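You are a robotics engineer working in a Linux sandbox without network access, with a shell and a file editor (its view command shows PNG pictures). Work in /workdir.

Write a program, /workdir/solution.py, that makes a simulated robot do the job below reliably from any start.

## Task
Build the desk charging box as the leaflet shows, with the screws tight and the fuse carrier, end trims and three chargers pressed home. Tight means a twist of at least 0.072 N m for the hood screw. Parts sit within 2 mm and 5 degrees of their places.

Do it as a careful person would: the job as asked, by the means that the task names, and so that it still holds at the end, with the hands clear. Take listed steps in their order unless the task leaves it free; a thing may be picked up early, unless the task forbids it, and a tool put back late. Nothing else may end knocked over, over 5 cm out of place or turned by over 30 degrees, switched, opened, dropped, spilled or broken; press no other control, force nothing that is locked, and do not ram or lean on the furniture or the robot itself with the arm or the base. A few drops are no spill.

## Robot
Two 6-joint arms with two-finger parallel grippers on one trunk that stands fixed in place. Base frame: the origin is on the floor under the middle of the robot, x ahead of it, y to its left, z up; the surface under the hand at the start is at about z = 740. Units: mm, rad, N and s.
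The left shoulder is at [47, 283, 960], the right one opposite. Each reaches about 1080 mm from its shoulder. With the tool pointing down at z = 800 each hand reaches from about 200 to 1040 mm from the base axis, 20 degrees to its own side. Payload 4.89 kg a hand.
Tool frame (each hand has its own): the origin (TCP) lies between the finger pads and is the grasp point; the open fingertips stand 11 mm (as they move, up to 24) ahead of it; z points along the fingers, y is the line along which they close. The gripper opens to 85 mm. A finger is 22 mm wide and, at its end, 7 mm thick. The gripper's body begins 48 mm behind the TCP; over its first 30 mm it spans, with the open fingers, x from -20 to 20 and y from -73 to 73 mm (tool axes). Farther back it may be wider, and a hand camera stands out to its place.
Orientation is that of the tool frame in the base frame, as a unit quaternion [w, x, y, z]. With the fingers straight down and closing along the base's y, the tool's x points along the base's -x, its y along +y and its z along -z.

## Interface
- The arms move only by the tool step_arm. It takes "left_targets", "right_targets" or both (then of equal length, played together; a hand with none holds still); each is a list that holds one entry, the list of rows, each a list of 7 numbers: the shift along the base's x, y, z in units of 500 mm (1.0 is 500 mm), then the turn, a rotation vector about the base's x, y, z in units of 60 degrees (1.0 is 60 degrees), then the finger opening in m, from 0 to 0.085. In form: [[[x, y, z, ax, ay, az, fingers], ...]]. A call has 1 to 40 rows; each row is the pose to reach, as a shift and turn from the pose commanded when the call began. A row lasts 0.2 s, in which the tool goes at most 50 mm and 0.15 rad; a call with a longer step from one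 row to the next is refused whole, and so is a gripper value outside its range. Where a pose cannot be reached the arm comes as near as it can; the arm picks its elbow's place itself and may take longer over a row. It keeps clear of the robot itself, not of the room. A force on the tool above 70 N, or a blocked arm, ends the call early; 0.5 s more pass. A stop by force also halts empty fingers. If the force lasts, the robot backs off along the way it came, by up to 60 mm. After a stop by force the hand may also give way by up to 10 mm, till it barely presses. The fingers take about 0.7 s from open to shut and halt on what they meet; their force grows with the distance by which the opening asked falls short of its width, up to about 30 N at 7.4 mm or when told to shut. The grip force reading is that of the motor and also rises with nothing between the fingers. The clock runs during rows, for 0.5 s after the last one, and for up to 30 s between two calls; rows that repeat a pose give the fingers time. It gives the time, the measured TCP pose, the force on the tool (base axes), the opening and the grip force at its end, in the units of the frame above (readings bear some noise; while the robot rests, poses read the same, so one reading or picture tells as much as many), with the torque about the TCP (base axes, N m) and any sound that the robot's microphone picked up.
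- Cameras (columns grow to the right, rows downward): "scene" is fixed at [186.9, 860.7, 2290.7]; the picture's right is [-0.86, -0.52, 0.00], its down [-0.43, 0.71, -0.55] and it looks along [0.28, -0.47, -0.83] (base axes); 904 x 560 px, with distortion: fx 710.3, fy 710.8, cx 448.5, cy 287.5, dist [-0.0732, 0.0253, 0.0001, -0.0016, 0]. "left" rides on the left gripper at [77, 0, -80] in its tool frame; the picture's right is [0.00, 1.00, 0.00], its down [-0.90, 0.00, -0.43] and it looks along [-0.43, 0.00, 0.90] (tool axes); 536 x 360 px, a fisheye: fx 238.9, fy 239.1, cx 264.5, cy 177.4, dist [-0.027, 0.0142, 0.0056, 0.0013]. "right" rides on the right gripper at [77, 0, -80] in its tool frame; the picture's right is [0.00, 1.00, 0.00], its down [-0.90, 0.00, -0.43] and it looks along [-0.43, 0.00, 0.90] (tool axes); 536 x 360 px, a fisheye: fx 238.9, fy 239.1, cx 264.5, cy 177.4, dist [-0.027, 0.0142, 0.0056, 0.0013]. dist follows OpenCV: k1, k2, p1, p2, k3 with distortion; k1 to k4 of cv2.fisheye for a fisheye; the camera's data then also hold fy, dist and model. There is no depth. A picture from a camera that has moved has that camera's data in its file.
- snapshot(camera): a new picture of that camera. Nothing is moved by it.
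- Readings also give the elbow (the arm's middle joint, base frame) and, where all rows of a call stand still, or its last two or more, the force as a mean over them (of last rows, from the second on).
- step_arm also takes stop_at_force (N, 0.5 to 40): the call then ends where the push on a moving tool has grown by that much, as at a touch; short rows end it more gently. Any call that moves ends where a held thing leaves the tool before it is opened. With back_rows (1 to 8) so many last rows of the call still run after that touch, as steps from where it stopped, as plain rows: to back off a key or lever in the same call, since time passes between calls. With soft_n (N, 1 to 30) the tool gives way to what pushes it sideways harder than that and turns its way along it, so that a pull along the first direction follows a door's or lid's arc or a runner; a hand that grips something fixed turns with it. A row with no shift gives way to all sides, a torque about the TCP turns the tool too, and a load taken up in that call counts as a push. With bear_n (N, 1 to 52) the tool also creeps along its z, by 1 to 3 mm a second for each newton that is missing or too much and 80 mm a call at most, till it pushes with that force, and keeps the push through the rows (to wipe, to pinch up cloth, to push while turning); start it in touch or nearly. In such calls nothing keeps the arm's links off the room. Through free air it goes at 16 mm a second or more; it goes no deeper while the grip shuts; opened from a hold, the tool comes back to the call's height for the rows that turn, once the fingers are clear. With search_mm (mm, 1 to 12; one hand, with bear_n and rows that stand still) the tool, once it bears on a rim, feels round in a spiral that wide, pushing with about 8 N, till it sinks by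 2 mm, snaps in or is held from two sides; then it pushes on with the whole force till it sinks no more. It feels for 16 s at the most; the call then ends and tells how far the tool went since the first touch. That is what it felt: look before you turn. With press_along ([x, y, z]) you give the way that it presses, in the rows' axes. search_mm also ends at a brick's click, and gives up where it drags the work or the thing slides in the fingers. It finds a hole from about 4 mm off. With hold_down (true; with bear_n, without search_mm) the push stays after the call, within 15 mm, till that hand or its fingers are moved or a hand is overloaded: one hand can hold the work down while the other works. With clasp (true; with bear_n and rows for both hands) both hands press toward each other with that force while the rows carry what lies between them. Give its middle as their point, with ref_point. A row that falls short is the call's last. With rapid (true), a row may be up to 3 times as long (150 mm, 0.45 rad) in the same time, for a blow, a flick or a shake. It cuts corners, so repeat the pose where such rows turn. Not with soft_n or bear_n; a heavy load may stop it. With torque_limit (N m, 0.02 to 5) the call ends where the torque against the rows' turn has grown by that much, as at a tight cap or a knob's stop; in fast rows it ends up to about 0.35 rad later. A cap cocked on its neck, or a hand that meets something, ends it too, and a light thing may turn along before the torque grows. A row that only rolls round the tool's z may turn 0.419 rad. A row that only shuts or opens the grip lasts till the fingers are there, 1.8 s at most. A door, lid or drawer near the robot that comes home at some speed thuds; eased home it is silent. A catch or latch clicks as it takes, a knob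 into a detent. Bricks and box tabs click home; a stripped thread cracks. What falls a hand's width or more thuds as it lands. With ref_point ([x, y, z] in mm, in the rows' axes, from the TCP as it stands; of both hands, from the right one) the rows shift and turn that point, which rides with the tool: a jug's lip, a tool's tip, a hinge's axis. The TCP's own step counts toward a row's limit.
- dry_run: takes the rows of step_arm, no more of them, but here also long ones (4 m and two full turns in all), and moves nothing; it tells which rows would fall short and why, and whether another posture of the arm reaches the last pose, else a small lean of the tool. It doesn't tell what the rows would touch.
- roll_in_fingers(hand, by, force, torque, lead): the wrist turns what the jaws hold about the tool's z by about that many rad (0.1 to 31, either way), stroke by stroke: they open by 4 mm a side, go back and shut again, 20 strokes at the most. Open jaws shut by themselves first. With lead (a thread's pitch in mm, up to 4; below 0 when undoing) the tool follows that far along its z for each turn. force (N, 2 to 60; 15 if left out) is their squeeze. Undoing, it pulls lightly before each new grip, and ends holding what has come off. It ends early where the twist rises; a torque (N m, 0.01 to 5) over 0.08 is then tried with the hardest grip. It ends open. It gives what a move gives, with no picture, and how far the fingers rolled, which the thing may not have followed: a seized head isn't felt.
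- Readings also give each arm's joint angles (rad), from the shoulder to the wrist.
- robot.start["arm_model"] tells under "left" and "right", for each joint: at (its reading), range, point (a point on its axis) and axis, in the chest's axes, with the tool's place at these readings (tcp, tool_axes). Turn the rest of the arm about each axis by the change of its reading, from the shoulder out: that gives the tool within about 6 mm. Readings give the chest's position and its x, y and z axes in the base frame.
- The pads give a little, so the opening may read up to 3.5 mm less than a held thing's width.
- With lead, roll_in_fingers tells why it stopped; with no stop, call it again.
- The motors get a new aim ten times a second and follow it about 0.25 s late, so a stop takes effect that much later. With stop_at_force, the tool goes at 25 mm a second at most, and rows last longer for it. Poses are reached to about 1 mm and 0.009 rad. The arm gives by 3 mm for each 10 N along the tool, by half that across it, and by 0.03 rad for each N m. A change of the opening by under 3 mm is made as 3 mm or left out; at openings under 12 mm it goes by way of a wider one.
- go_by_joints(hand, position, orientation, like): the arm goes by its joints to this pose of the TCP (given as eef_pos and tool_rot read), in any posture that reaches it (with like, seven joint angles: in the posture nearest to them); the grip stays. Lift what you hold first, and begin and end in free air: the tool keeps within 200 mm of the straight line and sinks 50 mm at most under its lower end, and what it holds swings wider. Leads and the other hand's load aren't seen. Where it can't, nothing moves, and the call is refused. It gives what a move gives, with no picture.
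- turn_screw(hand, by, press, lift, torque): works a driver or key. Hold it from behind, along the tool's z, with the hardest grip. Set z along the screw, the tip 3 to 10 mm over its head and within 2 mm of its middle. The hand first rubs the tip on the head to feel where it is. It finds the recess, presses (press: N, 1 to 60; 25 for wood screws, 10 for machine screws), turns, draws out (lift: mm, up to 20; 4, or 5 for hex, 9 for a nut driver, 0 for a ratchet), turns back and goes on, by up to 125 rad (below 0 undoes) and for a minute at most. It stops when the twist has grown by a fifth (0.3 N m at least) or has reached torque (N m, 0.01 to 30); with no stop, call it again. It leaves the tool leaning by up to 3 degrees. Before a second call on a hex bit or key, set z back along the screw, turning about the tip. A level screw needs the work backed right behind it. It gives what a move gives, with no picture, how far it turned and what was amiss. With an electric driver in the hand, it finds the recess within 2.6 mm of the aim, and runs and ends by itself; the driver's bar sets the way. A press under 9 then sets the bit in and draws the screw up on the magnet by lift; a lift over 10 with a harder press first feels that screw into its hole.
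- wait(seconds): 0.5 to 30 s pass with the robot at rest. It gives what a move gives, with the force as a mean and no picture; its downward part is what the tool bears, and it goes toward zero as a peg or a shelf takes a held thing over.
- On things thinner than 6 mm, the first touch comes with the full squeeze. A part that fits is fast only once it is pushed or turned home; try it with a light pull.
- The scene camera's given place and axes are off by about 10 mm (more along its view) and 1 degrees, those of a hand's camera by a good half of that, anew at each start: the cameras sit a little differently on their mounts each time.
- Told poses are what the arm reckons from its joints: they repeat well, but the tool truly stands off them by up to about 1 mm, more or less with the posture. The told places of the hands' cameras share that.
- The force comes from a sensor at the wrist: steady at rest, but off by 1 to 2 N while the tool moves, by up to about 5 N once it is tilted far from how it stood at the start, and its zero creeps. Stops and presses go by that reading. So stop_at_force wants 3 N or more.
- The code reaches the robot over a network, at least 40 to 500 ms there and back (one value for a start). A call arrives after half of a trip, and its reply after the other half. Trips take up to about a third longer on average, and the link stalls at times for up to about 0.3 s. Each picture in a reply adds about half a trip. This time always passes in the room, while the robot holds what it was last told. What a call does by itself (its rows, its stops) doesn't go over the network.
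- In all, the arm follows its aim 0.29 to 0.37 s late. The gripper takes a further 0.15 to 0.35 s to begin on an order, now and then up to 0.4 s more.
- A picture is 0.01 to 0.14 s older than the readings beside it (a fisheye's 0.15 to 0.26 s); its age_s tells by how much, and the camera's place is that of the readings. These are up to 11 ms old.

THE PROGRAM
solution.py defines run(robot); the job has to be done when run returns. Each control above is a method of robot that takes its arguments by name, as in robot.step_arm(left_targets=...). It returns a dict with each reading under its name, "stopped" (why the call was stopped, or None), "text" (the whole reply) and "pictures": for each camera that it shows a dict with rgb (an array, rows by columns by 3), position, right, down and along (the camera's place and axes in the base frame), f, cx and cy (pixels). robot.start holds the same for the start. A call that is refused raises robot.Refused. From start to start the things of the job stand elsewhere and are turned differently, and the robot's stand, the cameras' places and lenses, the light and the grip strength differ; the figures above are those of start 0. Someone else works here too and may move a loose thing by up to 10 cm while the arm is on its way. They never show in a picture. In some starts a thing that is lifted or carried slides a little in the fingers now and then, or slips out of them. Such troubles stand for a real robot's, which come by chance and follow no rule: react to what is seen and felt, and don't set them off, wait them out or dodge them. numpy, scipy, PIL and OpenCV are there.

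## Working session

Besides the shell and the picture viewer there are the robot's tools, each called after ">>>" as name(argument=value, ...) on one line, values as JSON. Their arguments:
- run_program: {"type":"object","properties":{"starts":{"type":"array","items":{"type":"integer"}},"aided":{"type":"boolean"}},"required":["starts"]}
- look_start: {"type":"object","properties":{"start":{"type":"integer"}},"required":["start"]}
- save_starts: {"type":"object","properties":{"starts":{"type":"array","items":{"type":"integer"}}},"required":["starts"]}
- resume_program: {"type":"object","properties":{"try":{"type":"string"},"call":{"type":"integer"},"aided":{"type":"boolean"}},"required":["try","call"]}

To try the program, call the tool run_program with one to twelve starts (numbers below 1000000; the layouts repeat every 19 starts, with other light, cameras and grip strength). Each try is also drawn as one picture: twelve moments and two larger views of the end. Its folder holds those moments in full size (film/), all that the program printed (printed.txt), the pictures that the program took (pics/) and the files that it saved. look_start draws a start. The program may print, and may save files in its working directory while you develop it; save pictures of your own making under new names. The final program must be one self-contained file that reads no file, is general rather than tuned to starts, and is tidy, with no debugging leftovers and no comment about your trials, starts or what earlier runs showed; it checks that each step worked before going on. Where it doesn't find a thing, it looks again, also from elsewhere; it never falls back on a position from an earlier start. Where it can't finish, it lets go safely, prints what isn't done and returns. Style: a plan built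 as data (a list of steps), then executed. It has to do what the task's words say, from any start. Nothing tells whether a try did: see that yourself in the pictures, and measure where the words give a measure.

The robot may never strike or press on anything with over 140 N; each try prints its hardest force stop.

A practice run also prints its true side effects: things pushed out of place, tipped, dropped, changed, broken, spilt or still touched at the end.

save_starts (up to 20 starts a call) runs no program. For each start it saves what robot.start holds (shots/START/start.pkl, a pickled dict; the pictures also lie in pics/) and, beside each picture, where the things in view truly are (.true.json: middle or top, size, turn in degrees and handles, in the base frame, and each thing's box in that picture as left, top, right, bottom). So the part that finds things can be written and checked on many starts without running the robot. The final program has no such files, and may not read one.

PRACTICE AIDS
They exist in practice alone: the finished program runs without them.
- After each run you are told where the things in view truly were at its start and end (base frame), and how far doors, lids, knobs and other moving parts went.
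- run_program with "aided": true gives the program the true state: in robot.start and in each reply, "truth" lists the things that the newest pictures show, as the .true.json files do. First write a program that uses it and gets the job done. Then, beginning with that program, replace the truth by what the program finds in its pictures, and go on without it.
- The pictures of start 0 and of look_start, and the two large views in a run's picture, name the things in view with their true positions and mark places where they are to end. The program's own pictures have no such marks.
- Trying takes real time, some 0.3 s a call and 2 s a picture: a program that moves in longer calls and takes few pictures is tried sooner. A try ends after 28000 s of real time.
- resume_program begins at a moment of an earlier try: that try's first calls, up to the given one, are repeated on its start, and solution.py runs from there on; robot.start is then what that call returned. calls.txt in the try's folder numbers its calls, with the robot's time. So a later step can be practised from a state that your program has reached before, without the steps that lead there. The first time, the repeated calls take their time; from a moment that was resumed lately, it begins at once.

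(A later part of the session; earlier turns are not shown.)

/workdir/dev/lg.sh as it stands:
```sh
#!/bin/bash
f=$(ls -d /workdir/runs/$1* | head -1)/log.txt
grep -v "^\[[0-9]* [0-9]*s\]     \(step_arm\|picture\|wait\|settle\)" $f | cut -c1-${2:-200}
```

View /workdir/pics/a.png

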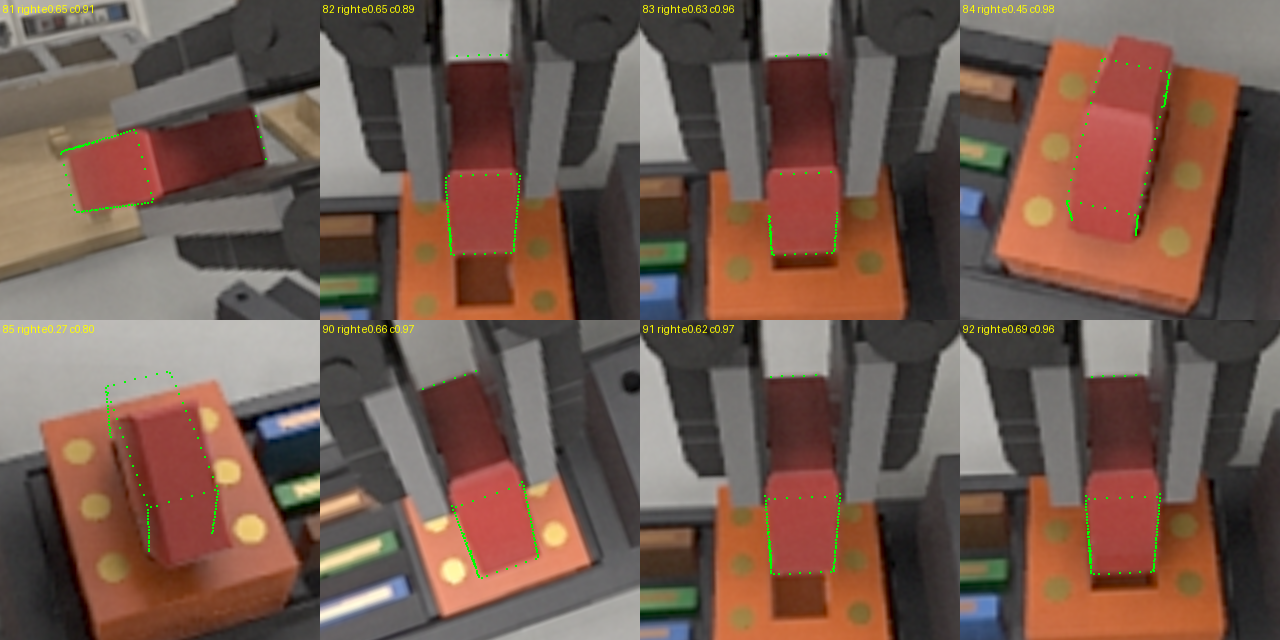

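```bash
cd /workdir && cat src/n_screwer.py src/j_finder.py
```

```text
# ---------------------------------------------------------------- screws and driver

HOOD_TOP = FLOOR + 39
SCREW_STARTED, SCREW_HOME = 6.0, 12.0   # depths of a screw's tip under the hood's top
BIT_TIP, STAND_TOP = 5.5, 70.0
TIGHT = 0.072


class Screwer(Fitter):
    """Starts the screws with the fingers and tightens them with the driver."""

    driver_home = None  # the driver's pose in its stand

    def find_hole(self, hole, radius, views, others):
        spot = dark_spot(hole, radius, views, others)
        log("  hole", None if spot is None else (spot - hole[:3, 3]).round(1))
        return hole if spot is None else pose(hole[:3, :3], spot)

    def stir(self, arm, radius):
        """Under a light push, moves the held screw round in small circles and rolls it to and fro."""
        axis, angles = arm.tool @ inverse(arm.grip), np.linspace(0, 4 * np.pi, 17)
        circles = [moved(about(axis, turn(Z, 20 * np.sin(a / 2))) @ arm.tool, radius * np.array([np.cos(a), np.sin(a), 0]))
                   for a in angles]
        arm.bear(4, [*circles, arm.tool, arm.tool])

    def start_screw(self, step):
        """Stands a screw in its hole, far enough in for it to stay upright."""
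        foot, screw, mouth = self.one("foot"), self.choose("screw"), shift(*step.seat[:2], HOOD_TOP)
        self.locate(foot)
        started, side, before = mouth @ shift(z=-7), np.sign(step.seat[1]), foot.place
        ways = [(grasp, foot.place @ started @ turn(Z, 90 * side - np.degrees(np.arctan2(*grasp.tool[1::-1, 3]))))
                for grasp in head_grasps()]
        hold = self.fetch(screw, self.holds(screw, ways))
        arm, attitude = hold.arm, pose((inverse(before) @ hold.target)[:3, :3])

        def tool_for(point):
            return moved(foot.place @ attitude, point - foot.place[:3, 3]) @ arm.grip

        self.go(arm, tool_for(carry(foot.place @ mouth, 14 * Z)))
        views, carried = self.look_past(arm)
        self.see_box(views, carried)
        hole = self.find_hole(foot.place @ mouth, 2.8, views, carried)
        beside = carry(hole, (0, 7.5 * side, 0))
        arm.slide(tool_for(beside + 5 * Z), pace=10)
        if not arm.feel(tool_for(beside - 5 * Z), pace=1):
            raise Trouble("the screw's tip does not find the hood")
        log("  probe", (arm.tool - tool_for(beside))[:3, 3].round(1))
        arm.grip = shift(z=(arm.tool - tool_for(beside))[2, 3]) @ arm.grip
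        for _ in range(4):
            arm.send([*arm.line(arm.tool, moved(arm.tool, 8 * Z), 4), tool_for(carry(hole, 9 * Z))])
            hole = self.find_hole(hole, 2.8, *self.look_past(arm))
            goal = tool_for(hole[:3, 3])
            arm.settle(moved(goal, 2 * Z), within=0.5)
            arm.feel(moved(goal, -11 * Z), pace=1)
            log("  touch", (arm.tool - goal)[:3, 3].round(1))
            for radius in (1.2, 1.8):
                if goal[2, 3] - arm.tool[2, 3] < SCREW_STARTED:
                    self.stir(arm, radius)
                    log("  stirred", (arm.tool - goal)[:3, 3].round(1), arm.force)
            if goal[2, 3] - arm.tool[2, 3] > SCREW_STARTED:
                self.let_go(arm, 3.0)
                screw.place = foot.place @ started
                self.see_screw(screw, self.close_views(screw, arm), Boxes())
                screw.seat, screw.doubtful = started, False
                return
        raise Trouble("the screw does not go into its hole")

    def see_screw(self, screw, views, carried):
        """Where the head of a screw that should stand in its hole is."""
        seen = glints(carry(screw.place, 13 * Z), 11, views, Boxes.union([carried, self.screens(screw)]))
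        score, found = fit_screw(screw.place, seen, (3, 3, 0.01, 1e-3, 1e-3, 1e-3))
        log("HEAD %.2f" % score, rel(screw.place, found))
        if score < 0.6 or gap(screw.place, found)[0] > 3.5:
            screw.seat, screw.doubtful = None, True
            raise Trouble("the screw does not stand in its hole")
        return found[:2, 3]

    # ---- the driver

    def driving(self, arm, grip, screw):
        """The handiest pose of the driver with its tip on the hood's top at this screw, or None."""
        obstacles, trials = self.obstacles(self.one("driver")), []
        for yaw in range(0, 360, 15):
            place = flat(*screw.place[:2, 3], TABLE + HOOD_TOP - BIT_TIP, yaw)
            tools = place @ grip, moved(place @ grip, 40 * Z)
            if (all(self.posture_fits(arm, tool, obstacles, 15) for tool in tools)
                    and hand_boxes(OPEN).at(tools[0]).clearance(obstacles) > 15):
                joints = arm.solve(tools[1])
                trials.append((abs(joints[2] - 1.5) + abs(joints[4] - np.pi / 2) + 0.3 * abs(joints[5]), place))
        return min(trials, key=lambda trial: trial[0])[1] if trials else None

    def take_driver(self, screw):
        """Takes the driver with a hold that reaches this screw, and as many of the others as can be."""
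        driver = self.one("driver")
        self.locate(self.one("stand"))
        self.locate(driver)
        if self.driver_home is None:
            self.driver_home = turn(Z, heading(inverse(self.one("stand").place) @ driver.place))
        holds = [Pick(arm, grasp, 7.0, grasp.cost + sum(3 * (self.driving(arm, grasp.tool, other) is None) for other in self.all("screw")))
                 for arm in self.arms for grasp in driver_grasps() if self.driving(arm, grasp.tool, screw) is not None]
        return self.fetch(driver, cheapest(holds)).arm

    def tighten(self, step):
        """Runs a started screw home. The driver starts when it is pushed and clicks when the screw is tight."""
        screw, arm = self.seated(step), self.holder(self.one("driver"))
        self.locate(self.one("foot"))
        if arm is None or self.driving(arm, arm.grip, screw) is None:
            self.free_hands()
            arm = self.take_driver(screw)
        place = self.driving(arm, arm.grip, screw)
        if place is None:
            raise Trouble("the driver does not reach the screw")
        self.go(arm, moved(place, 38 * Z) @ arm.grip)
        views, carried = self.look_past(arm)
        self.see_box(views, carried)
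        place[:2, 3] = self.see_screw(screw, views, carried)
        arm.slide(moved(place, 14 * Z) @ arm.grip, pace=8)
        self.check_hold(arm)
        arm.settle(moved(place, 14 * Z) @ arm.grip)
        goal, idle = place @ arm.grip, arm.torque[2]
        arm.feel(moved(goal, -2 * Z), pace=1)
        log("  touch", (arm.tool - goal)[:3, 3].round(1))
        for _ in range(6):
            arm.bear(14)
            log("  drive", (arm.tool - goal)[:3, 3].round(1), arm.force, arm.torque[2] - idle)
            if "click" in arm.text:
                break
        tight = arm.torque[2] - idle > TIGHT and arm.tool[2, 3] - goal[2, 3] < 2.5
        screw.seat = shift(*step.seat[:2], np.clip(step.seat[2] + arm.tool[2, 3] - goal[2, 3], step.seat[2], screw.seat[2, 3]))
        self.draw_out(arm, idle)
        self.place_box(self.one("foot").place)
        if not tight:
            raise Trouble("the screw did not come tight")
        screw.seat, screw.fast = shift(*step.seat), True

    def draw_out(self, arm, idle):
        """Takes the push and then the twist off the bit, so that it leaves the screw without lifting the box."""
        arm.slide(moved(arm.tool, 0.3 * Z))
        log("  eased", arm.force, arm.torque[2] - idle)
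        for _ in range(8):
            if arm.torque[2] - idle < 0.04:
                break
            arm.send([about(arm.tool @ inverse(arm.grip), turn(Z, 0.7)) @ arm.tool] * 2)
            log("  untwist", arm.force, arm.torque[2] - idle)
        arm.slide(moved(arm.tool, 6 * Z), pace=1)
        log("  out", arm.force, arm.torque[2] - idle)
        arm.slide(moved(arm.tool, 20 * Z), pace=10)

    def free_hands(self):
        if self.holder(self.one("driver")):
            self.stow_driver()
        super().free_hands()

    def stow_driver(self, _step=None):
        """Stands the driver in its stand as it stood."""
        driver, stand = self.one("driver"), self.one("stand")
        self.locate(stand)
        arm, depth = self.holder(driver), STAND_TOP - BIT_TIP
        self.go(arm, moved(stand.place @ self.driver_home, (depth + 12) * Z) @ arm.grip)
        views, carried = self.look_past(arm)
        score, place = hunt(stand.shape, stand.place, views, Boxes.union([self.screens(stand), carried]), nudges(stand.place, 9), ON_TABLE)
        log("  stand %.2f" % score, rel(stand.place, place))
        if score < 0.6 * trusted("stand"):
            stand.doubtful = True
            raise Trouble("the stand does not show where it was")
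        stand.place = place
        hole = self.find_hole(stand.place @ shift(z=STAND_TOP), 4.0, views, carried)
        goal = hole @ shift(z=-STAND_TOP) @ self.driver_home @ arm.grip
        arm.settle(moved(goal, (depth + 4) * Z))
        arm.feel(moved(goal, -4 * Z), pace=3)
        log("  touch", (arm.tool - goal)[:3, 3].round(1), arm.force)
        if arm.tool[2, 3] - goal[2, 3] > 6:
            arm.slide(moved(goal, (depth + 12) * Z), pace=10)
            raise Trouble("the driver does not go into its stand")
        self.let_go(arm, 7.0)
        self.locate(driver)


# ---------------------------------------------------------------- searching the table

# The small parts in the order of the search: their colour, their size, and the heights of their tops.
FAMILIES = ((("fuse block",), "orange", 40, (766, 778)), (("usb",), "blue", 40, (778, 790)),
            (("switch", "trim"), "black", 36, (752, 764, 788)), (("fuse carrier",), "red", 20, (752, 764)),
            (("socket", "charger"), "white", 45, (780, 795)), (("screw",), "brass", 10, (745, 756, 766)))
LARGE = (*BOARDS, "stand", "foot", "hood", "green bar", "brown bar", "blue bar")
FORKS = TABLE + 22
TABLE_DEPTH, TABLE_WIDTH = 800, 1300

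# Where furniture and tall things may stand as long as the table has not been seen.
UNSEEN = Boxes.spanning([(500, 2000, -900, 900, TABLE, 966), (890, 2000, -900, 900, TABLE, 1100), (0, 2000, -900, -565, 0, 2000)])


def rests(kind):
    """The ways in which a large thing may rest, the usual one first."""
    if kind not in PARTS:
        return [shift(z=TABLE)]
    rolls, grounds = ((0, 90, -90, 180), (BOARD, TABLE)) if kind == "hood" else ((0, 90), (FORKS, BOARD, TABLE))
    return [shift(z=ground - SHAPES[kind].bulk.at(turn(X, roll)).bottom()) @ turn(X, roll) for roll in rolls for ground in grounds]


class Finder(Eyes):
    """Surveys the table and finds things again that have gone astray."""

    surveyed = False

    def sweep(self, stagger=0):
        """Wide pictures of the whole table from high above."""
        views = []
        for arm, outer, inner in ((self.right, -400, -130), (self.left, 470, 170)):
            for x, y, pitch in ((630, outer, 0), (780, outer, -15), (780, inner, -15), (630, inner, 0)) * (arm.held is None):
                arm.asked = OPEN
                with contextlib.suppress(NoWay):
                    self.go(arm, shift(x - stagger, y + arm.sign * stagger, 1010) @ turn(Y, pitch) @ DOWN)
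                    views.append(self.picture(arm))
        return views

    def look_over(self, points, distance):
        views = []
        for point in points:
            with contextlib.suppress(NoWay):
                views.append(self.look(point, distance))
        return views

    def calibrate(self, views):
        """Finds how each camera sits on its hand and how it shows grey. Gives the views put right."""
        for arm in self.arms:
            pictures = [view.picture for view in views if view.arm is arm]
            arm.mount = find_mount(pictures or [self.robot.start["pictures"][arm.name]])
            arm.white = table_grey([view for view in views if view.arm is arm] or views)
        return [View(view.picture, view.tool, view.arm.mount, view.arm.white, view.screens) for view in views]

    def survey(self, _step=None):
        """Finds the furniture and every part."""
        self.room = Boxes.union([TABLE_TOP, UNSEEN])
        for thing in self.things:
            thing.lost = True
        views = self.calibrate(self.sweep(self.rng.choice((40, 70)) * (self.troubles > 0)))
        chart = Chart(views, shift(), (380, 1150), (-700, 720))
        for kind in LARGE:
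            self.find_large(self.one(kind), chart)
        self.find_driver(views)
        if any(self.one(kind).lost for kind in (*BOARDS, "stand", "driver")):
            raise Trouble("the boards and the driver's stand do not all show")
        self.find_room(views)
        tray = self.one("tray").place
        views += self.look_over(carry(tray, [(-60, -70, 12), (-60, 70, 12), (50, 70, 12), (50, -70, 12)]), 215)
        self.find(self.things, views)
        self.surveyed = True

    def find_driver(self, views):
        driver, stand = self.one("driver"), self.one("stand")
        score, driver.place = best_way_round(driver.shape, stand.place, views, self.screens(driver), (5, 5, 2, 0.02, 0.02, 0.5), 8)
        log("driver %.2f" % score, desc(driver.place))
        driver.lost = score < trusted("driver")

    def find_room(self, views):
        """Finds the leaflet behind the bars, and the walls by the dark creases at their feet."""
        leaflet, board = self.one("leaflet"), self.one("bar board").place
        board = board @ (HALF_TURN if board[0, 0] < 0 else shift())
        foot = board @ shift(SHAPES["bar board"].high[0])
        score, leaflet.place = hunt(leaflet.shape, foot @ turn(Y, LEAFLET_LEAN), views, self.screens(),
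                                    nudges(foot, 48, 4, 4), (10, 10, 0.01, 1e-4, 1e-4, 0.1))
        log("leaflet %.2f" % score, desc(leaflet.place))
        if score < trusted("leaflet"):
            raise Trouble("the leaflet does not show")
        leaflet.lost = False
        frame = flat(*leaflet.place[:2, 3], 0, heading(leaflet.place))
        tray = carry(inverse(frame), self.one("tray").centre)[1]
        walls = []
        for axis, xs, ys in ((0, (100, 400), (-600, 600)), (1, (-450, 100), (tray - 500, tray - 170))):
            chart = Chart(views, frame, xs, ys)
            chart.cover(self.obstacles().grown(8).only(np.arange(len(self.obstacles())) >= len(self.room)))
            walls.append(chart.crease(axis))
        log("walls", walls)
        behind, right = walls[0] or 130, walls[1] or tray - 230
        self.room = Boxes.union([TABLE_TOP, Boxes.spanning([(behind, 600, -1500, 1500, 0, 2000),
                                                            (-1500, 600, right - 300, right, 0, 2000)]).at(frame)])
        self.table = frame, (behind - TABLE_DEPTH + 20, behind - 30), (right + 50, right + TABLE_WIDTH - 25)

    def find_large(self, thing, chart):
        shape = self.box_shape() if thing.kind == "foot" else thing.shape
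        others, allowed = self.screens(thing, *self.fitted() * (thing.kind == "foot")), 1.0
        wooden = [other.shape.bulk.at(other.place) for other in self.lying(thing) if other.kind in BOARDS]
        if wooden and "wood" in shape.colours:
            allowed = (Boxes.union(wooden).distances(chart.plane + (TABLE + 5) * Z).min(1) > 20).reshape(chart.plane.shape[:2])
        chart.cover(Boxes())
        best = 0.0, None
        for rest in rests(thing.kind):
            place = chart.scan(shape, rest, allowed)[1]
            place = hunt(shape, place, chart.views, others, nudges(place, 15, 2.5, 2 + 4 * (shape.radius < 90)), LYING)[1]
            ways = 4 if thing.kind == "tray" else 2 // len(shape.twins)
            best = max(best, best_way_round(shape, place, chart.views, others, LYING, ways), key=lambda pair: pair[0])
            log("large", thing.kind, "%.2f" % best[0], desc(best[1]))
            if best[0] > trusted(thing.kind):
                break
        if best[0] > 0.15:
            thing.place, thing.lost, thing.doubtful = best[1], False, True
            self.place_box(self.one("foot").place)

    def ground(self, point):
        """The height of what a thing would rest on at this point."""
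        heights = np.arange(TABLE - 1, TABLE + 90, 2.0)
        inside = self.obstacles().distances(point * (1, 1, 0) + heights[:, None] * Z).min(1) < 0
        return heights[inside].max() + 1

    def find_small(self, wanted, chart, colour, size, heights, anywhere):
        """Looks closely at the likeliest spots of the chart until these parts, all of one colour, are found."""
        tried = []
        while any(thing.lost for thing in wanted) and len(tried) < len(wanted) + 3:
            known = [t for t in self.lying() if t.kind not in BOARDS and (not anywhere or {colour, "grey"} & {*t.shape.colours})]
            known = [t for t in known if not (anywhere and t.kind == "hood" and colour not in ("white", "black"))]
            chart.cover(Boxes.union([t.shape.bulk.at(t.place).grown(4) for t in known]))
            point = chart.blob(colour, size, (*heights, *(np.add(heights, 40) if anywhere else ())), tried)
            if point is None:
                return
            tried.append(point)
            kinds = sorted({thing.kind for thing in wanted if thing.lost})
            points = [point + (self.ground(point) + min(SHAPES[kind].high - SHAPES[kind].low) / 2) * Z for kind in kinds]
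            with contextlib.suppress(NoWay):
                views = self.look_round(points[0], 2, 125 if colour == "brass" else 155)
                found = [(*self.recognise(kind, point, views, self.screens()), kind) for kind, point in zip(kinds, points)]
                score, place, kind = max(found, key=lambda item: item[0])
                log("small", *["%s %.2f" % (k, s) for s, _, k in found], desc(place))
                centre = carry(place, SHAPES[kind].middle)
                if score > trusted(kind) and all(np.linalg.norm(t.centre - centre) > size / 2 for t in self.lying() if t.kind in (*kinds, *[w.kind for w in wanted])):
                    thing = next(thing for thing in wanted if thing.lost and thing.kind == kind)
                    thing.place, thing.lost, thing.doubtful = place, False, False

    def charts(self, views):
        """Ever more thorough looks at the table, beginning with the given views."""
        frame, xs, ys = self.table
        yield Chart(views, *self.table, 2.5), False
        yield Chart(views, *self.table, 2.5), True
        yield Chart(self.sweep(55), *self.table, 2.5), False
        rows = [grid(np.linspace(xs[0] + 130, xs[1] - 110, 4)[::way], [y], [TABLE]) for y, way in zip(np.linspace(ys[0] + 80, ys[1] - 80, 7), SIDES * 4)]
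        views = self.look_over(carry(frame, np.reshape(rows, (-1, 3))), 250)
        yield Chart(views, *self.table, 2.5), False
        yield Chart(views, *self.table, 2.5), True

    def find(self, wanted, views):
        for chart, anywhere in self.charts(views):
            for thing in wanted:
                if thing.lost and thing.kind in LARGE and not anywhere:
                    self.find_large(thing, chart)
            for kinds, colour, size, heights in FAMILIES:
                self.find_small([thing for thing in wanted if thing.kind in kinds], chart, colour, size, heights, anywhere)
            missing = [thing.kind for thing in wanted if thing.lost]
            if not missing:
                return
        raise Trouble("not found: " + ", ".join(missing))

    def locate(self, thing):
        """Makes sure of where a thing is, and searches for it if it has gone astray."""
        if thing.lost or (thing.doubtful and not self.examine(thing)):
            thing.lost = True
            log("searching", thing.kind)
            near = np.array([*thing.centre[:2], TABLE + 20])
            self.find([thing], self.look_round(near, 3, 260))
            if thing.doubtful and not self.examine(thing):
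                thing.lost = True
                raise Trouble(f"the {thing.kind} does not show clearly")
```

```bash
cd /workdir && cat src/i_cell.py; cat dev/ed.py dev/steps.sh dev/pics.sh
```

```text
# ---------------------------------------------------------------- the work place

CLEAR_HEIGHT = TABLE + 72   # above any loose part
TABLE_TOP = Boxes.spanning([(0, 2000, -1500, 1500, TABLE - 100, TABLE)])


@dataclass(eq=False)
class Thing:
    kind: str
    place: np.ndarray = field(default_factory=shift)
    seat: np.ndarray = None     # its pose on the foot, once it is fitted
    lost: bool = True
    doubtful: bool = True       # it wants a close look before it is taken
    fast: bool = False          # it is pressed home, or screwed tight

    @property
    def shape(self):
        return SHAPES[self.kind]

    @property
    def centre(self):
        return carry(self.place, self.shape.middle)


class Cell:
    """Both arms, what is known of the things round them, and safe ways to move and to look."""

    def __init__(self, robot):
        self.robot = robot
        self.left, self.right = self.arms = Arm(robot, "left"), Arm(robot, "right")
        self.things = [Thing(kind) for kind in SHAPES for _ in range(COUNTS.get(kind, 1))]
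        self.table = None           # a frame, and the ranges of x and y that the table's top covers in it
        self.troubles = 0           # how often the present step has failed
        self.rng = np.random.default_rng(0)
        self.room = TABLE_TOP

    def other(self, arm):
        return self.right if arm is self.left else self.left

    def holder(self, thing):
        return next((arm for arm in self.arms if arm.held is thing), None)

    def all(self, kind):
        return [thing for thing in self.things if thing.kind == kind]

    def one(self, kind):
        return self.all(kind)[0]

    def lying(self, *without):
        return [thing for thing in self.things if thing not in (*without, self.left.held, self.right.held)
                and not thing.lost and not (thing.seat is not None and self.one("foot").lost)]

    def obstacles(self, *without):
        return Boxes.union([self.room, *[t.shape.bulk.at(t.place) for t in self.lying(*without)]])

    def screens(self, *without):
        """What may hide a thing from a camera."""
        return Boxes.union([t.shape.boxes.at(t.place) for t in self.lying(*without)])

    def posture_fits(self, arm, tool, obstacles, margin=10.0):
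        joints = arm.solve(tool)
        return joints is not None and arm.links(joints).clearance(obstacles, margin + 1) > margin

    # ---- moving

    def home(self, arm):
        return shift(400, 420 if arm is self.left else -320, 1090) @ DOWN

    def raised(self, arm, tool, height):
        """The pose at this height, drawn in toward the shoulder as far as reach demands."""
        lifted = moved(tool, Z * max(0.0, height - tool[2, 3]))
        inward = unit((arm.base - tool[:3, 3]) * (1, 1, 0))
        for distance in range(0, 200, 20):
            joints = arm.solve(moved(lifted, distance * inward))
            if joints is not None:
                return joints
        return None

    def routes(self, arm, goal):
        yield []
        home = arm.solve(self.home(arm))
        for through_home, height in itertools.product((False, True), (850, 890, 940, 1000, 1070, 1140)):
            first, last = self.raised(arm, arm.tool, height), self.raised(arm, goal, height)
            if through_home:
                yield [first, home, last]
            else:
                yield from ([first], [last], [first, last])
        for distance, aside, height in itertools.product((0, 50), (70 * Y, -100 * X, -200 * X), (900, 1020, 1120)):
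            first, last = (self.raised(arm, moved(back(tool, distance), aside), height) for tool in (arm.tool, goal))
            yield [arm.solve(back(arm.tool, distance)), first, last, arm.solve(back(goal, distance))]

    def route(self, arm, goal, margin):
        """Rows of a way to the goal that keeps clear of everything, or None."""
        start, end = arm.solve(arm.tool), arm.solve(goal)
        start = arm.joints if start is None else start
        if end is None:
            return None
        obstacles = Boxes.union([self.obstacles(), self.other(arm).body()])
        hand = Boxes.union([hand_boxes(arm.opening), arm.load()])
        if arm.held is None:
            hand = Boxes.union([hand, finger_boxes(arm.asked)])

        def room(joints):
            return Boxes.union([hand.at(arm.forward(joints)), arm.links(joints)]).clearance(obstacles, margin)

        ends = [(arm.forward(joints), room(joints) - 1.5, hand.at(arm.forward(joints)).bottom() - 8) for joints in (start, end)]

        def is_clear(joints):
            tool = arm.forward(joints)
            floor = min(CLEAR_HEIGHT, *[low + 0.6 * np.hypot(*(tool - at)[:2, 3]) for at, _, low in ends])
            return (hand.at(tool).bottom() >= floor
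                    and room(joints) >= min(margin, *[free + 0.12 * sum(gap(tool, at)) for at, free, _ in ends]))

        for vias in self.routes(arm, goal):
            if any(via is None for via in vias):
                continue
            stops = [start, *vias, end]
            legs = [arm.sweep(a, b) for a, b in zip(stops, stops[1:])]
            rows = [start, *itertools.chain(*legs)]
            if all(is_clear(a + (b - a) * share) for share in (1, 0.33, 0.67) for a, b in zip(rows, rows[1:])):
                return [arm.forward(joints) for leg in legs for joints in (*leg, leg[-1])]
        return None

    def park(self, arm):
        if gap(arm.tool, self.home(arm))[0] > 20:
            self.go(arm, self.home(arm), alone=False)

    def go(self, arm, goal, alone=True):
        if alone:
            self.park(self.other(arm))
        for _ in range(3):
            rows = self.route(arm, goal, 20.0) or self.route(arm, goal, 7.0)
            if rows is None:
                raise NoWay(f"no clear way for the {arm.name} arm")
            stopped = arm.send([*arm.line(arm.tool, rows[0])[:-1], *rows])
            if stopped and "force" in stopped:
                raise Trouble(f"the {arm.name} arm met something on its way")
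            if gap(arm.tool, goal)[0] < 4 and gap(arm.tool, goal)[1] < 2:
                return
        raise Trouble(f"the {arm.name} arm does not get to its goal")

    # ---- looking

    def picture(self, arm):
        picture = self.robot.snapshot(camera=arm.name)["pictures"][arm.name]
        axes = Rotation.from_matrix(np.column_stack([picture[key] for key in ("right", "down", "along")])).as_matrix()
        tool = pose(axes @ MOUNT[:3, :3].T, arm.tool[:3, 3])
        other = self.other(arm)
        screens = Boxes.union([gripper_boxes(arm.opening).grown(0.7).at(tool),
                               hand_boxes(other.opening).grown(1.5).at(other.tool), other.links(other.joints)])
        view = View(picture, tool, arm.mount, arm.white, screens)
        view.arm, view.picture = arm, picture
        return view

    def outlooks(self, arm, point, distance, avoid=()):
        """Tool poses that show a point well from about this distance, the handiest first."""
        obstacles = Boxes.union([self.obstacles(), self.other(arm).body().grown(10)])
        screens = Boxes.union([self.room, self.screens(), self.other(arm).body()])
        screens = screens.only(screens.distances(point)[0] > 12)
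        hand = Boxes.union([hand_boxes(max(arm.opening, arm.asked)), arm.load()])
        sight = arm.mount[:3, :3] @ unit((0, -0.16, 1))
        ring = point + 22 * np.array([X, Y, -X, -Y, 0 * Z])
        floor = CLEAR_HEIGHT if any(thing.lost and thing.kind != "screw" for thing in self.things) else TABLE
        trials = []
        for yaw, pitch, stretch in itertools.product(range(0, 360, 30), (0, 15, -15, -30), (1, 1.3)):
            tool = turn(Z, yaw) @ turn(Y, pitch) @ DOWN
            eye = point - tool[:3, :3] @ sight * distance * stretch
            tool[:3, 3] = eye - tool[:3, :3] @ arm.mount[:3, 3]
            joints = arm.solve(tool)
            if joints is None:
                continue
            apart = min([np.degrees(np.arccos(np.clip(unit(eye - point) @ unit(seen - point), -1, 1))) for seen in avoid] + [45])
            effort = abs(joints - arm.joints) @ (0.6, 0.3, 0.2, 0.3, 0.3, 0.25)
            cost = effort + (45 - apart) / 14 + 3 * (stretch - 1) + abs(pitch + 8) / 60 + 3 * screens.hide(eye, ring).mean()
            trials.append((cost + min(self.troubles, 2) * self.rng.random(), tool, joints))
        for _, tool, joints in sorted(trials, key=lambda trial: trial[0]):
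            if Boxes.union([hand.at(tool), arm.links(joints)]).clearance(obstacles, 15) > 12 and hand.at(tool).bottom() > floor:
                yield tool

    def watchers(self, point):
        """The hands in the order in which they are asked to look at a point: free ones first, then the nearer."""
        return sorted(self.arms, key=lambda arm: 1000 * (arm.held is not None) + np.linalg.norm(point - arm.base)
                      - 60 * (gap(arm.tool, self.home(arm))[0] > 20))

    def look(self, point, distance=155.0, avoid=(), arm=None, alone=True):
        for arm in [arm] if arm else self.watchers(point):
            if arm.held is None:
                arm.asked = OPEN
            if alone:
                self.park(self.other(arm))
            for tool in itertools.islice(self.outlooks(arm, np.asarray(point, float), distance, avoid), 6):
                if self.route(arm, tool, 7.0):
                    self.go(arm, tool, alone)
                    view = self.picture(arm)
                    view.screens = Boxes.union([view.screens, arm.load().at(view.tool)])
                    return view
        raise NoWay("there is no place to look from")

    def look_round(self, point, count=2, distance=155.0, arm=None):
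        views = []
        while len(views) < count:
            views.append(self.look(point, distance, [view.eye for view in views], arm))
            arm = views[-1].arm
        return views
def edit(p, *pairs):
    p='/workdir/'+p; s=open(p).read()
    for a,b in pairs:
        if isinstance(a,tuple):
            i=s.index(a[0]); j=s.index(a[1],i+1) if a[1] else len(s); s=s[:i]+b+s[j:]
        else:
            assert s.count(a)>=1,(p,a); s=s.replace(a,b)
    open(p,'w').write(s)
#!/bin/bash
# steps.sh RUN [from-pattern] : one line per step
/workdir/dev/lg.sh $1 130 | grep -v "blob\|small \|large \|VS \|snap \|  firm\|  mate" | cut -d']' -f2- | paste -sd'|' | sed 's/| STEP/\nSTEP/g; s/  */ /g; s/-0\. /0 /g; s/-0\.\]/0]/g; s/\[ /[/g'
#!/bin/bash
# pics.sh RUN "step pattern" [count]: picture numbers with the log line that follows
grep -v "     step_arm\|    settle\|     wait\|  firm" /workdir/runs/$1/log.txt | grep -A${3:-40} -m1 "$2" | cut -d']' -f2- | cut -c1-${4:-22} | paste -sd'|' | sed 's/  */ /g; s/picture /#/g'
```

```bash
cd /workdir && for k in "green bar" "brown bar" "blue bar" "fuse block" "fuse carrier" switch socket usb hood trim charger; do echo "$k: $(grep -h "SEAT $k" runs/031_start*/log.txt | sed "s/.*SEAT $k //" | awk '{printf "%s/%s ", $1, $4}')"; done; grep -h "touch\|  bear\|STEP fit\|jiggled" runs/031_start7/log.txt | awk '/STEP fit (trim|charger|fuse carrier)/{f=1} /STEP fit (switch)/{f=0} f' | cut -d']' -f2- | sed 's/  */ /g' | paste -sd'|' | cut -c1-2500
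```

```text
green bar: 0.57/0.57 0.58/0.54 0.54/0.53 0.63/0.59 0.62/0.62 0.49/0.48 0.57/0.55 0.57/0.56 
brown bar: 0.52/0.50 0.57/0.53 0.46/0.44 0.62/0.59 0.54/0.50 0.56/0.27 0.59/0.34 0.48/0.49 0.49/0.39 
blue bar: 0.59/0.54 0.64/0.61 0.54/0.52 0.66/0.63 0.69/0.66 0.55/0.49 0.57/0.53 0.53/0.53 
fuse block: 0.73/0.54 0.78/0.60 0.79/0.61 0.81/0.73 0.78/0.77 0.80/0.39 0.80/0.78 0.84/0.60 
fuse carrier: 0.50/0.24 0.38/0.34 0.55/0.36 0.43/0.31 0.47/0.38 0.38/0.24 0.41/0.31 0.31/0.21 0.38/0.26 
switch: 0.51/0.43 0.63/0.46 0.56/0.52 0.57/0.56 0.57/0.44 0.49/0.33 0.46/0.25 0.59/0.46 0.61/0.48 0.66/0.63 
socket: 0.69/0.66 0.63/0.56 0.79/0.65 0.75/0.66 0.74/0.71 0.75/0.41 0.72/0.61 0.71/0.60 0.72/0.50 0.75/0.68 0.75/0.68 0.77/0.72 0.66/0.65 0.75/0.59 0.74/0.69 0.71/0.57 0.67/0.61 0.66/0.64 0.70/0.60 0.72/0.57 0.69/0.56 0.80/0.71 0.73/0.65 0.60/0.57 
usb: 0.80/0.66 0.82/0.64 0.76/0.72 0.83/0.66 0.81/0.78 0.73/0.55 0.76/0.62 0.80/0.75 
hood: 0.70/0.66 0.87/0.81 0.69/0.66 0.79/0.73 0.85/0.77 0.64/0.69 0.82/0.70 0.71/0.63 
trim: 0.43/0.17 0.39/0.19 0.76/0.62 0.79/0.49 
charger: 0.73/0.64 0.72/0.58 0.79/0.66 
 STEP fit fuse carrier (-118.5, 0, 21.7) 0| touch [-0.3 0.1 8.8]| bear [ 0. -0.2 5.4] [-2. 2.8 8.8]| bear 16 [-0.1 -0.2 0.4] [-3.3 4. 15.8]| bear 24 [ 0. -0.3 0.2] [-4.5 5.7 23.9]| press touch [ 0.7 -0.1 -0.4]| STEP fit trim (-160, 0, 47.0) 0| touch [0.2 0.1 4.2]| bear [0.2 0.1 4.2] [-0.5 -0.6 7.6]| bear 16 [0.4 0.1 4.1] [-2.5 -1.1 15.5]| bear 24 [0.5 0. 3.9] [-3.9 -1.4 23. ]| STEP fit trim (-160, 0, 47.0) 1| touch [0.2 0. 4.3]| bear [0.2 0. 4.2] [-1.1 -1. 8. ]| bear 16 [0.3 0.1 4.2] [-2.9 -1.4 15.6]| bear 24 [ 1.8 0.4 -4.1] [4.5 1.7 5. ]| press touch [ 0.1 -0.3 -0. ]| STEP fit trim (178, 0, 47.0) 0| touch [ 0. -0.3 5.1]| bear [ 0.1 -0.2 5.1] [-0.8 -2.4 9.2]| jiggled [ 1.1 0.3 -0.5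] [3. 0.8 3.5]| bear 16 [ 1.6 0.4 -2.2] [ 2.3 -0.7 15.6]| bear 24 [ 1.6 0.5 -2.3] [ 0.2 -2.1 23.8]| press touch [-0.3 -0. 0.2]| STEP fit charger (-18, 0, 29) 0| touch [-0.1 -0.3 10.7]| bear [0.1 0.1 6.3] [-0.4 -1.5 8. ]| bear 16 [0.4 0.2 0.6] [-2.4 -1.7 11.9]| bear 24 [0.3 0.4 0.2] [-3.1 -1.8 23. ]| press touch [ 0. 0.1 -0.3]| STEP fit charger (34, 0, 29) 0| touch [-0.2 0.1 12.3]| bear [0.3 0.3 7.3] [-1. -1. 7.3]| bear 16 [0.2 0.2 4.5] [-1.2 -1.4 15.2]| bear 24 [0.4 0.4 0.4] [-4.6 -3.7 23.5]| press touch [-0.1 -0.3 -0.1]| STEP fit charger (86, 0, 29) 0| touch [-0.1 0.3 11.3]| bear [0.1 0.6 6.7] [-0.5 -1.1 8.1]| bear 16 [0.2 0.7 4.4] [-0.3 -0.5 14.5]| bear 24 [0.4 0.7 0.4] [-2.8 -3.7 22.6]| press touch [-0.1 -0.2 -0.1]
```

```bash
cd /workdir && for d in runs/03[01]_start*; do grep -B3 "TROUBLE.*\(left the fingers\|turned in\)" $d/log.txt | grep -v "^--" | sed 's/  */ /g' | awk -v d=$d '{ if ($0 ~ /TROUBLE/) print d, substr($0,1,90); else if ($0 ~ /step_arm/) {match($0, /[lr] \[[^]]*\]/); p=substr($0,RSTART,RLENGTH); match($0,/ w[0-9.]+/); w=substr($0,RSTART,RLENGTH); match($0,/STOP.*/); printf "   %s%s %s;", p, w, substr($0,RSTART,40)} }'; done | cut -c1-330
```

```text
   l [560.2, -68.1, 823.0] w5.2 [214 673s] step_arm 2 l [560.2, -68.1, 8;   l [559.1, -68.8, 786.2] w0.0 STOP stopped in row 7 (left hand): the h;runs/031_start6 [215 675s] TROUBLE fit green bar the green bar left the fingers
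   l [603.2, 190.9, 849.9] w24.8 STOP stopped in row 8 (left hand): the h;runs/031_start6 [374 912s] TROUBLE fit fuse block the fuse block left the fingers
   r [601.0, -447.9, 776.5] w17.9 [656 1405s] step_arm 10 {'bear_n': 8, 'p;   r [600.8, -448.0, 776.8] w4.0 [657 1408s] step_arm 3 r [600.8, -448.0,;   r [600.2, -448.1, 807.6] w0.0 STOP stopped in row 4 (right hand): the ;runs/031_start6 [658 1409s] TROUBLE start screw screw the screw left the fingers
   l [782.2, -67.4, 798.1] w18.8 [157 577s] step_arm 4 {'stop_at_force': ;   l [782.3, -67.4, 798.2] w5.2 [158 578s] step_arm 3 l [782.3, -67.4, 7;   l [782.3, -67.3, 833.1] w0.0 STOP stopped in row 4 (left hand): the h;runs/031_start7 [159 580s] TROUBLE fit brown bar the brown bar left the fingers
   r [819.0, -66.8, 798.8] w18.8 [212 659s] step_arm 4 {'stop_at_force': ;   r [819.0, -66.9, 798.7] w4.8 [213 660s] step_arm 3 r [819.0, -66.9, 7;   r [818.7, -66.9, 833.3] w0.0 STOP stopped in row 4 (right hand): the ;runs/031_start7 [214 661s] TROUBLE fit blue bar the blue bar left the fingers
   l [817.9, -66.6, 832.9] w5.2 [235 690s] step_arm 4 l [817.9, -66.6, 8;   l [619.3, -50.1, 855.0] w0.0 STOP stopped in row 10 (left hand): the ;runs/031_start7 [237 694s] TROUBLE fit blue bar the blue bar left the fingers
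```

```bash
cd /workdir && cat src/f_tchart.py
```

```text
# ---------------------------------------------------------------- finding things in wide pictures

def table_grey(views):
    """The colour in which one camera shows the table."""
    points = grid(np.arange(500, 950, 8), np.arange(-520, 520, 8), [TABLE]).reshape(-1, 3)
    colours = np.concatenate([sample(view.image, view.project(points[view.sees(points)])) for view in views]) + 1
    tints = np.diff(np.log(colours))
    plain = (abs(tints).max(1) < 0.22) & (colours.mean(1) > 0.6 * np.median(colours.mean(1)))
    for within in (0.1, 0.05):
        plain &= abs(tints - np.median(tints[plain], axis=0)).max(1) < within
    return np.median(colours[plain], axis=0) - 1


def edge_field(image):
    """For each pixel a complex number: how clear the edge is there, at twice the angle of its normal."""
    image = cv2.GaussianBlur(image, (0, 0), 0.7)
    first, second = np.gradient(image, axis=(0, 1))
    field = ((first + 1j * second) ** 2).sum(2) / (1.5 + 0.015 * image.mean(2)) ** 2
    return field / (abs(field) + 4)


def pigment(view, colour):
    """From 0 to 1, how much each pixel looks like a piece of a part of this colour."""
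    scale = view.lens.focal[0] / (view.eye[2] - TABLE)
    if colour == "brass":
        return yellow_spots(view, (0, 0), view.lens.size, scale)
    colours = cv2.GaussianBlur(view.image, (0, 0), 0.6) / view.white
    if colour != "white":
        return likeness(colours, colour)
    light, pale = colours.mean(2), likeness(colours, "white")
    table = cv2.blur(light * pale, (91, 91)) / (cv2.blur(pale, (91, 91)) + 1e-3)
    plain = cv2.erode(np.maximum(pale, likeness(colours, "black")), np.ones((7, 7)))
    lines = cv2.blur(abs(edge_field(view.image)).astype(np.float32) ** 4 * plain, (9, 9))
    marked = pale * np.clip(4 * lines + np.clip(5 * (light / (table + 1e-3) - 1.06), 0, 0.8), 0, 1)
    disc = cv2.getStructuringElement(cv2.MORPH_ELLIPSE, (2 * int(9 * scale) + 1,) * 2)
    return cv2.morphologyEx(cv2.morphologyEx(marked, cv2.MORPH_CLOSE, disc[2:-2, 2:-2]), cv2.MORPH_OPEN, disc)


class Chart:
    """Pictures laid over each other on level planes; they agree on what really lies at a plane's height."""

    def __init__(self, views, frame, xs, ys, cell=3.0):
        self.views, self.cell = views, cell
        self.frame = flat(*frame[:2, 3], 0, heading(frame))
        self.plane = carry(self.frame, grid(np.arange(*xs, cell), np.arange(*ys, cell), [0])[:, :, 0]).astype(np.float32)
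        self.rays = [view.rays(grid(*[np.arange(0.5, size, 2) for size in view.lens.size]).transpose(1, 0, 2))
                     for view in views]
        self.pigments = {}
        self.cover(Boxes())

    def cover(self, boxes):
        """Leaves out the pixels that show the robot or these boxes."""
        self.open = [view.sees(view.eye + 2000 * rays.reshape(-1, 3), Boxes.union([view.screens.grown(2), boxes]))
                     .reshape(rays.shape[:2]).astype(np.float32) for view, rays in zip(self.views, self.rays)]

    def blend(self, height, values, doubt=0.15):
        """The mean of values(view, pixels) over the views, for each cell at this height."""
        points, total, count = self.plane + np.float32((0, 0, height)), 0.0, doubt
        for view, shown in zip(self.views, self.open):
            pixels, toward = view.project(points), view.eye - points
            weight = sample(shown, pixels / 2) * view.lens.covers(pixels)
            weight *= np.minimum(1.5, 350 ** 2 * toward[..., 2] / np.linalg.norm(toward, axis=2) ** 3)
            total, count = total + weight * values(view, pixels), count + weight
        return total / count

    def tint(self, height, colour, doubt=0.15):
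        if colour not in self.pigments:
            self.pigments[colour] = {view: pigment(view, colour).astype(np.float32) for view in self.views}
        return self.blend(height, lambda view, pixels: sample(self.pigments[colour][view], pixels), doubt).astype(np.float32)

    def scan(self, shape, rest, allowed=1.0):
        """Slides and turns a large shape, resting in this way, over the chart. Gives the score and pose of the best match."""
        shape = Shape(shape.recipe[0], twins=shape.twins[1:], spacing=shape.spacing)
        skin, points, alongs = carry(rest, shape.skin), carry(rest, shape.points), shape.alongs @ rest[:3, :3].T
        up = shape.normals @ rest[2, :3] > 0.9
        heights, counts = np.unique(skin[up, 2].round(), return_counts=True)
        height = heights[counts.argmax()]
        up &= abs(skin[:, 2] - height) < 1
        rim = (abs(points[:, 2] - height) < 1) & (abs(alongs[:, 2]) < 0.1) & (shape.marks > 0.5)
        colour = np.bincount(shape.tints[up]).argmax()
        tint = self.tint(height, shape.colours[colour])
        lines = self.blend(height, lambda view, pixels: edge_field(sample(view.image, pixels)))
        maps = [cv2.GaussianBlur(layer.astype(np.float32), (0, 0), 0.8) for layer in (lines.real, lines.imag)]
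        half, best = int(np.hypot(*points[:, :2].T).max() / self.cell) + 2, (-1.0, None)

        def matched(image, where, weights):
            kernel = np.zeros((2 * half + 1,) * 2, np.float32)
            np.add.at(kernel, tuple((np.round(where[:, :2] / self.cell).astype(int) + half).T), weights / len(where))
            return cv2.filter2D(image, -1, kernel, borderType=cv2.BORDER_CONSTANT)

        for yaw in np.arange(0, 360 / len(shape.twins), min(6.0, 400 / shape.radius)):
            spin = turn(Z, yaw)
            across = -(carry(spin, alongs[rim]) @ (1, 1j, 0)) ** 2
            score = sum(matched(image, carry(spin, points[rim]), part) for image, part in zip(maps, (across.real, across.imag)))
            score *= matched(tint, carry(spin, skin[up & (shape.tints == colour)]), 1.0) * allowed
            if score.max() > best[0]:
                best = score.max(), flat(*self.plane.reshape(-1, 3)[score.argmax()], heading(self.frame) + yaw) @ rest
        return best

    def blob(self, colour, size, heights, tried):
        """The likeliest point, away from the tried ones, for something of this colour and size; None if there is none."""
        votes = np.array([cv2.GaussianBlur(self.tint(height, colour, 0.6), (0, 0), size / 4 / self.cell) for height in heights])
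        best = votes.max(0)
        for point in tried:
            best[np.linalg.norm(self.plane[..., :2] - point[:2], axis=2) < 0.7 * size + 4] = 0
        log("  blob", colour, "%.2f" % best.max(), self.plane.reshape(-1, 3)[best.argmax()][:2].round())
        return self.plane.reshape(-1, 3)[best.argmax()].astype(float) if best.max() > 0.12 else None

    def crease(self, axis):
        """Where along this axis of the chart a dark line runs across it at the table's height, or None."""
        light = self.blend(TABLE, lambda view, pixels: sample(view.image, pixels).mean(2) / view.white.mean(), 1e-6)
        beside = np.minimum(np.roll(light, 4, axis), np.roll(light, -4, axis))
        seen = np.minimum(light, beside) > 0.1
        depth = np.clip((beside - light) / (beside + 0.05), 0, 0.1) * seen
        depth = (depth.sum(1 - axis) / (seen.sum(1 - axis) + 60))[4:-4]
        line = np.take(self.plane, depth.argmax() + 4, axis)[0]
        return carry(inverse(self.frame), line)[axis] if depth.max() > 0.02 else None
```

```bash
cd /workdir && grep -H "TROUBLE" runs/031_start*/log.txt | sed 's/runs.031_//; s/.log.txt:\[[0-9]* [0-9]*s\] TROUBLE//' | sort | uniq -c | cut -c1-130; ls runs/031_start7 | grep -v "^w\|^state"; cat runs/031_start7/printed.txt | tail -8
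```

```text
      1 start1 fit fuse carrier the fuse carrier does not go into its seat
      1 start1 fit fuse carrier the fuse carrier has slid too far in the fingers
      1 start1 fit switch the other hand does not get at the switch
      2 start1 start screw screw the screw's tip does not find the hood
      5 start1 start screw screw there is no free spot for the screw
      1 start2 press fuse carrier the fuse carrier does not go home
      7 start2 tighten screw the screw did not come tight
      1 start4 start screw screw the fingers did not close on the screw
      6 start4 start screw screw there is no free spot for the screw
      7 start5 start screw screw no clear way for the right arm
      1 start6 fit blue bar the blue bar does not show where it was
      1 start6 fit fuse block the fuse block left the fingers
      1 start6 fit green bar the green bar left the fingers
      1 start6 start screw screw the screw left the fingers
      6 start6 start screw screw there is no free spot for the screw
      1 start7 fit blue bar the blue bar does not show clearly
      2 start7 fit blue bar the blue bar left the fingers
      1 start7 fit brown bar the brown bar left the fingers
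      2 start7 fit switch the switch does not go into its seat
      1 start7 fit switch the switch does not sit in its seat
      1 start7 fit trim the trim does not sit in its seat
      1 start7 start screw screw the fingers do not get at the screw
      1 start8 fit socket the socket does not show where it was
      7 start8 start screw screw the fingers do not get at the screw
      7 start9 start screw screw there is no free spot for the screw
calls.txt
film
film.png
log.txt
pics
printed.txt
solution.py
fit blue bar: the blue bar left the fingers
fit blue bar: the blue bar does not show clearly
fit switch: the switch does not go into its seat
fit switch: the switch does not go into its seat
fit switch: the switch does not sit in its seat
start screw screw: the fingers do not get at the screw
fit trim: the trim does not sit in its seat
BUILT
```

```bash
cd /workdir && for s in 6 8; do dev/lg.sh 031_start$s 120 | grep -B4 -A10 "does not show where it was" | cut -d']' -f2- | sed 's/  */ /g' | paste -sd'|'; echo; done
```

```text
 STEP fit blue bar (34, 12.5, 8.0) 0| examine blue bar 0.68 [770.7 -16.5 762. ] y90.1 t0.0| take blue bar left 5.0 [ 0. 0. 36.4] y-0.0 t180.0 7.0| confirm 0.33 [-0. 0.45 0. ] [ 0. -0. -0.3]| TROUBLE fit blue bar the blue bar does not show where it was| STEP fit blue bar (34, 12.5, 8.0) 1| examine blue bar 0.58 [770.6 -15.7 762. ] y90.1 t0.0| take blue bar left 5.0 [ 0. 0. 36.4] y-0.0 t180.0 7.0| confirm 0.47 [-0. 0.94 0. ] [ 0. -0. 0.]| box 0.53 [-0.99 -0.64 -0.02] [-0. 0. -0.3]| box 0.41 [ 0.12 0.1 -0.01] [-0. -0. -0.]| touch [ 0.3 -0.2 -0.4]| bear [ 0.4 -0.4 -0.5] [-1.4 0.7 7.2]| box 0.59 [ 1.1 0.45 -0.04] [ 0. -0. 0.3]| SEAT blue bar 0.69 at seat 0.66 [-0.45 -0.4 -0.59] [ 0. -0.1 -0.2]

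 snap 346 {}| STEP fit socket (86, 0, 8.0) 0| take socket left 44.8 [15. 0. 44.9] y180.0 t150.0 7.0| confirm 0.24 [-1.84 -0.46 3.33] [-0.2 -0. -0.2]| TROUBLE fit socket the socket does not show where it was| STEP fit socket (86, 0, 8.0) 1| examine socket 0.62 [759.9 318.1 759.1] y-89.8 t63.5| take socket left 44.8 [-15. 0. 44.9] y180.0 t150.0 7.0| confirm 0.74 [-0.11 0.02 0.03] [-0. 0.1 -0.1]| firm 0.67 free 0.68 [ 0.47 -0.03 -0.1 ] [ 0. -0.3 0.2]| in hand 0.67 [-0.06 -0.03 -0.04] [ 0. -0. 0.]| firm 0.64 free 0.64 [ 0.73 -0.06 -0.13] [-0. -0.3 0.1]| in hand 0.64 [-0.06 -0.01 -0.04] [-0. -0. 0.]| box 0.56 [ 0.59 -0.31 0.01] [-0. -0. -0.1]| firm 0.59 free 0.60 [ 0.77 -0.08 -0.15] [-0.1 -0.3 0.1]
```

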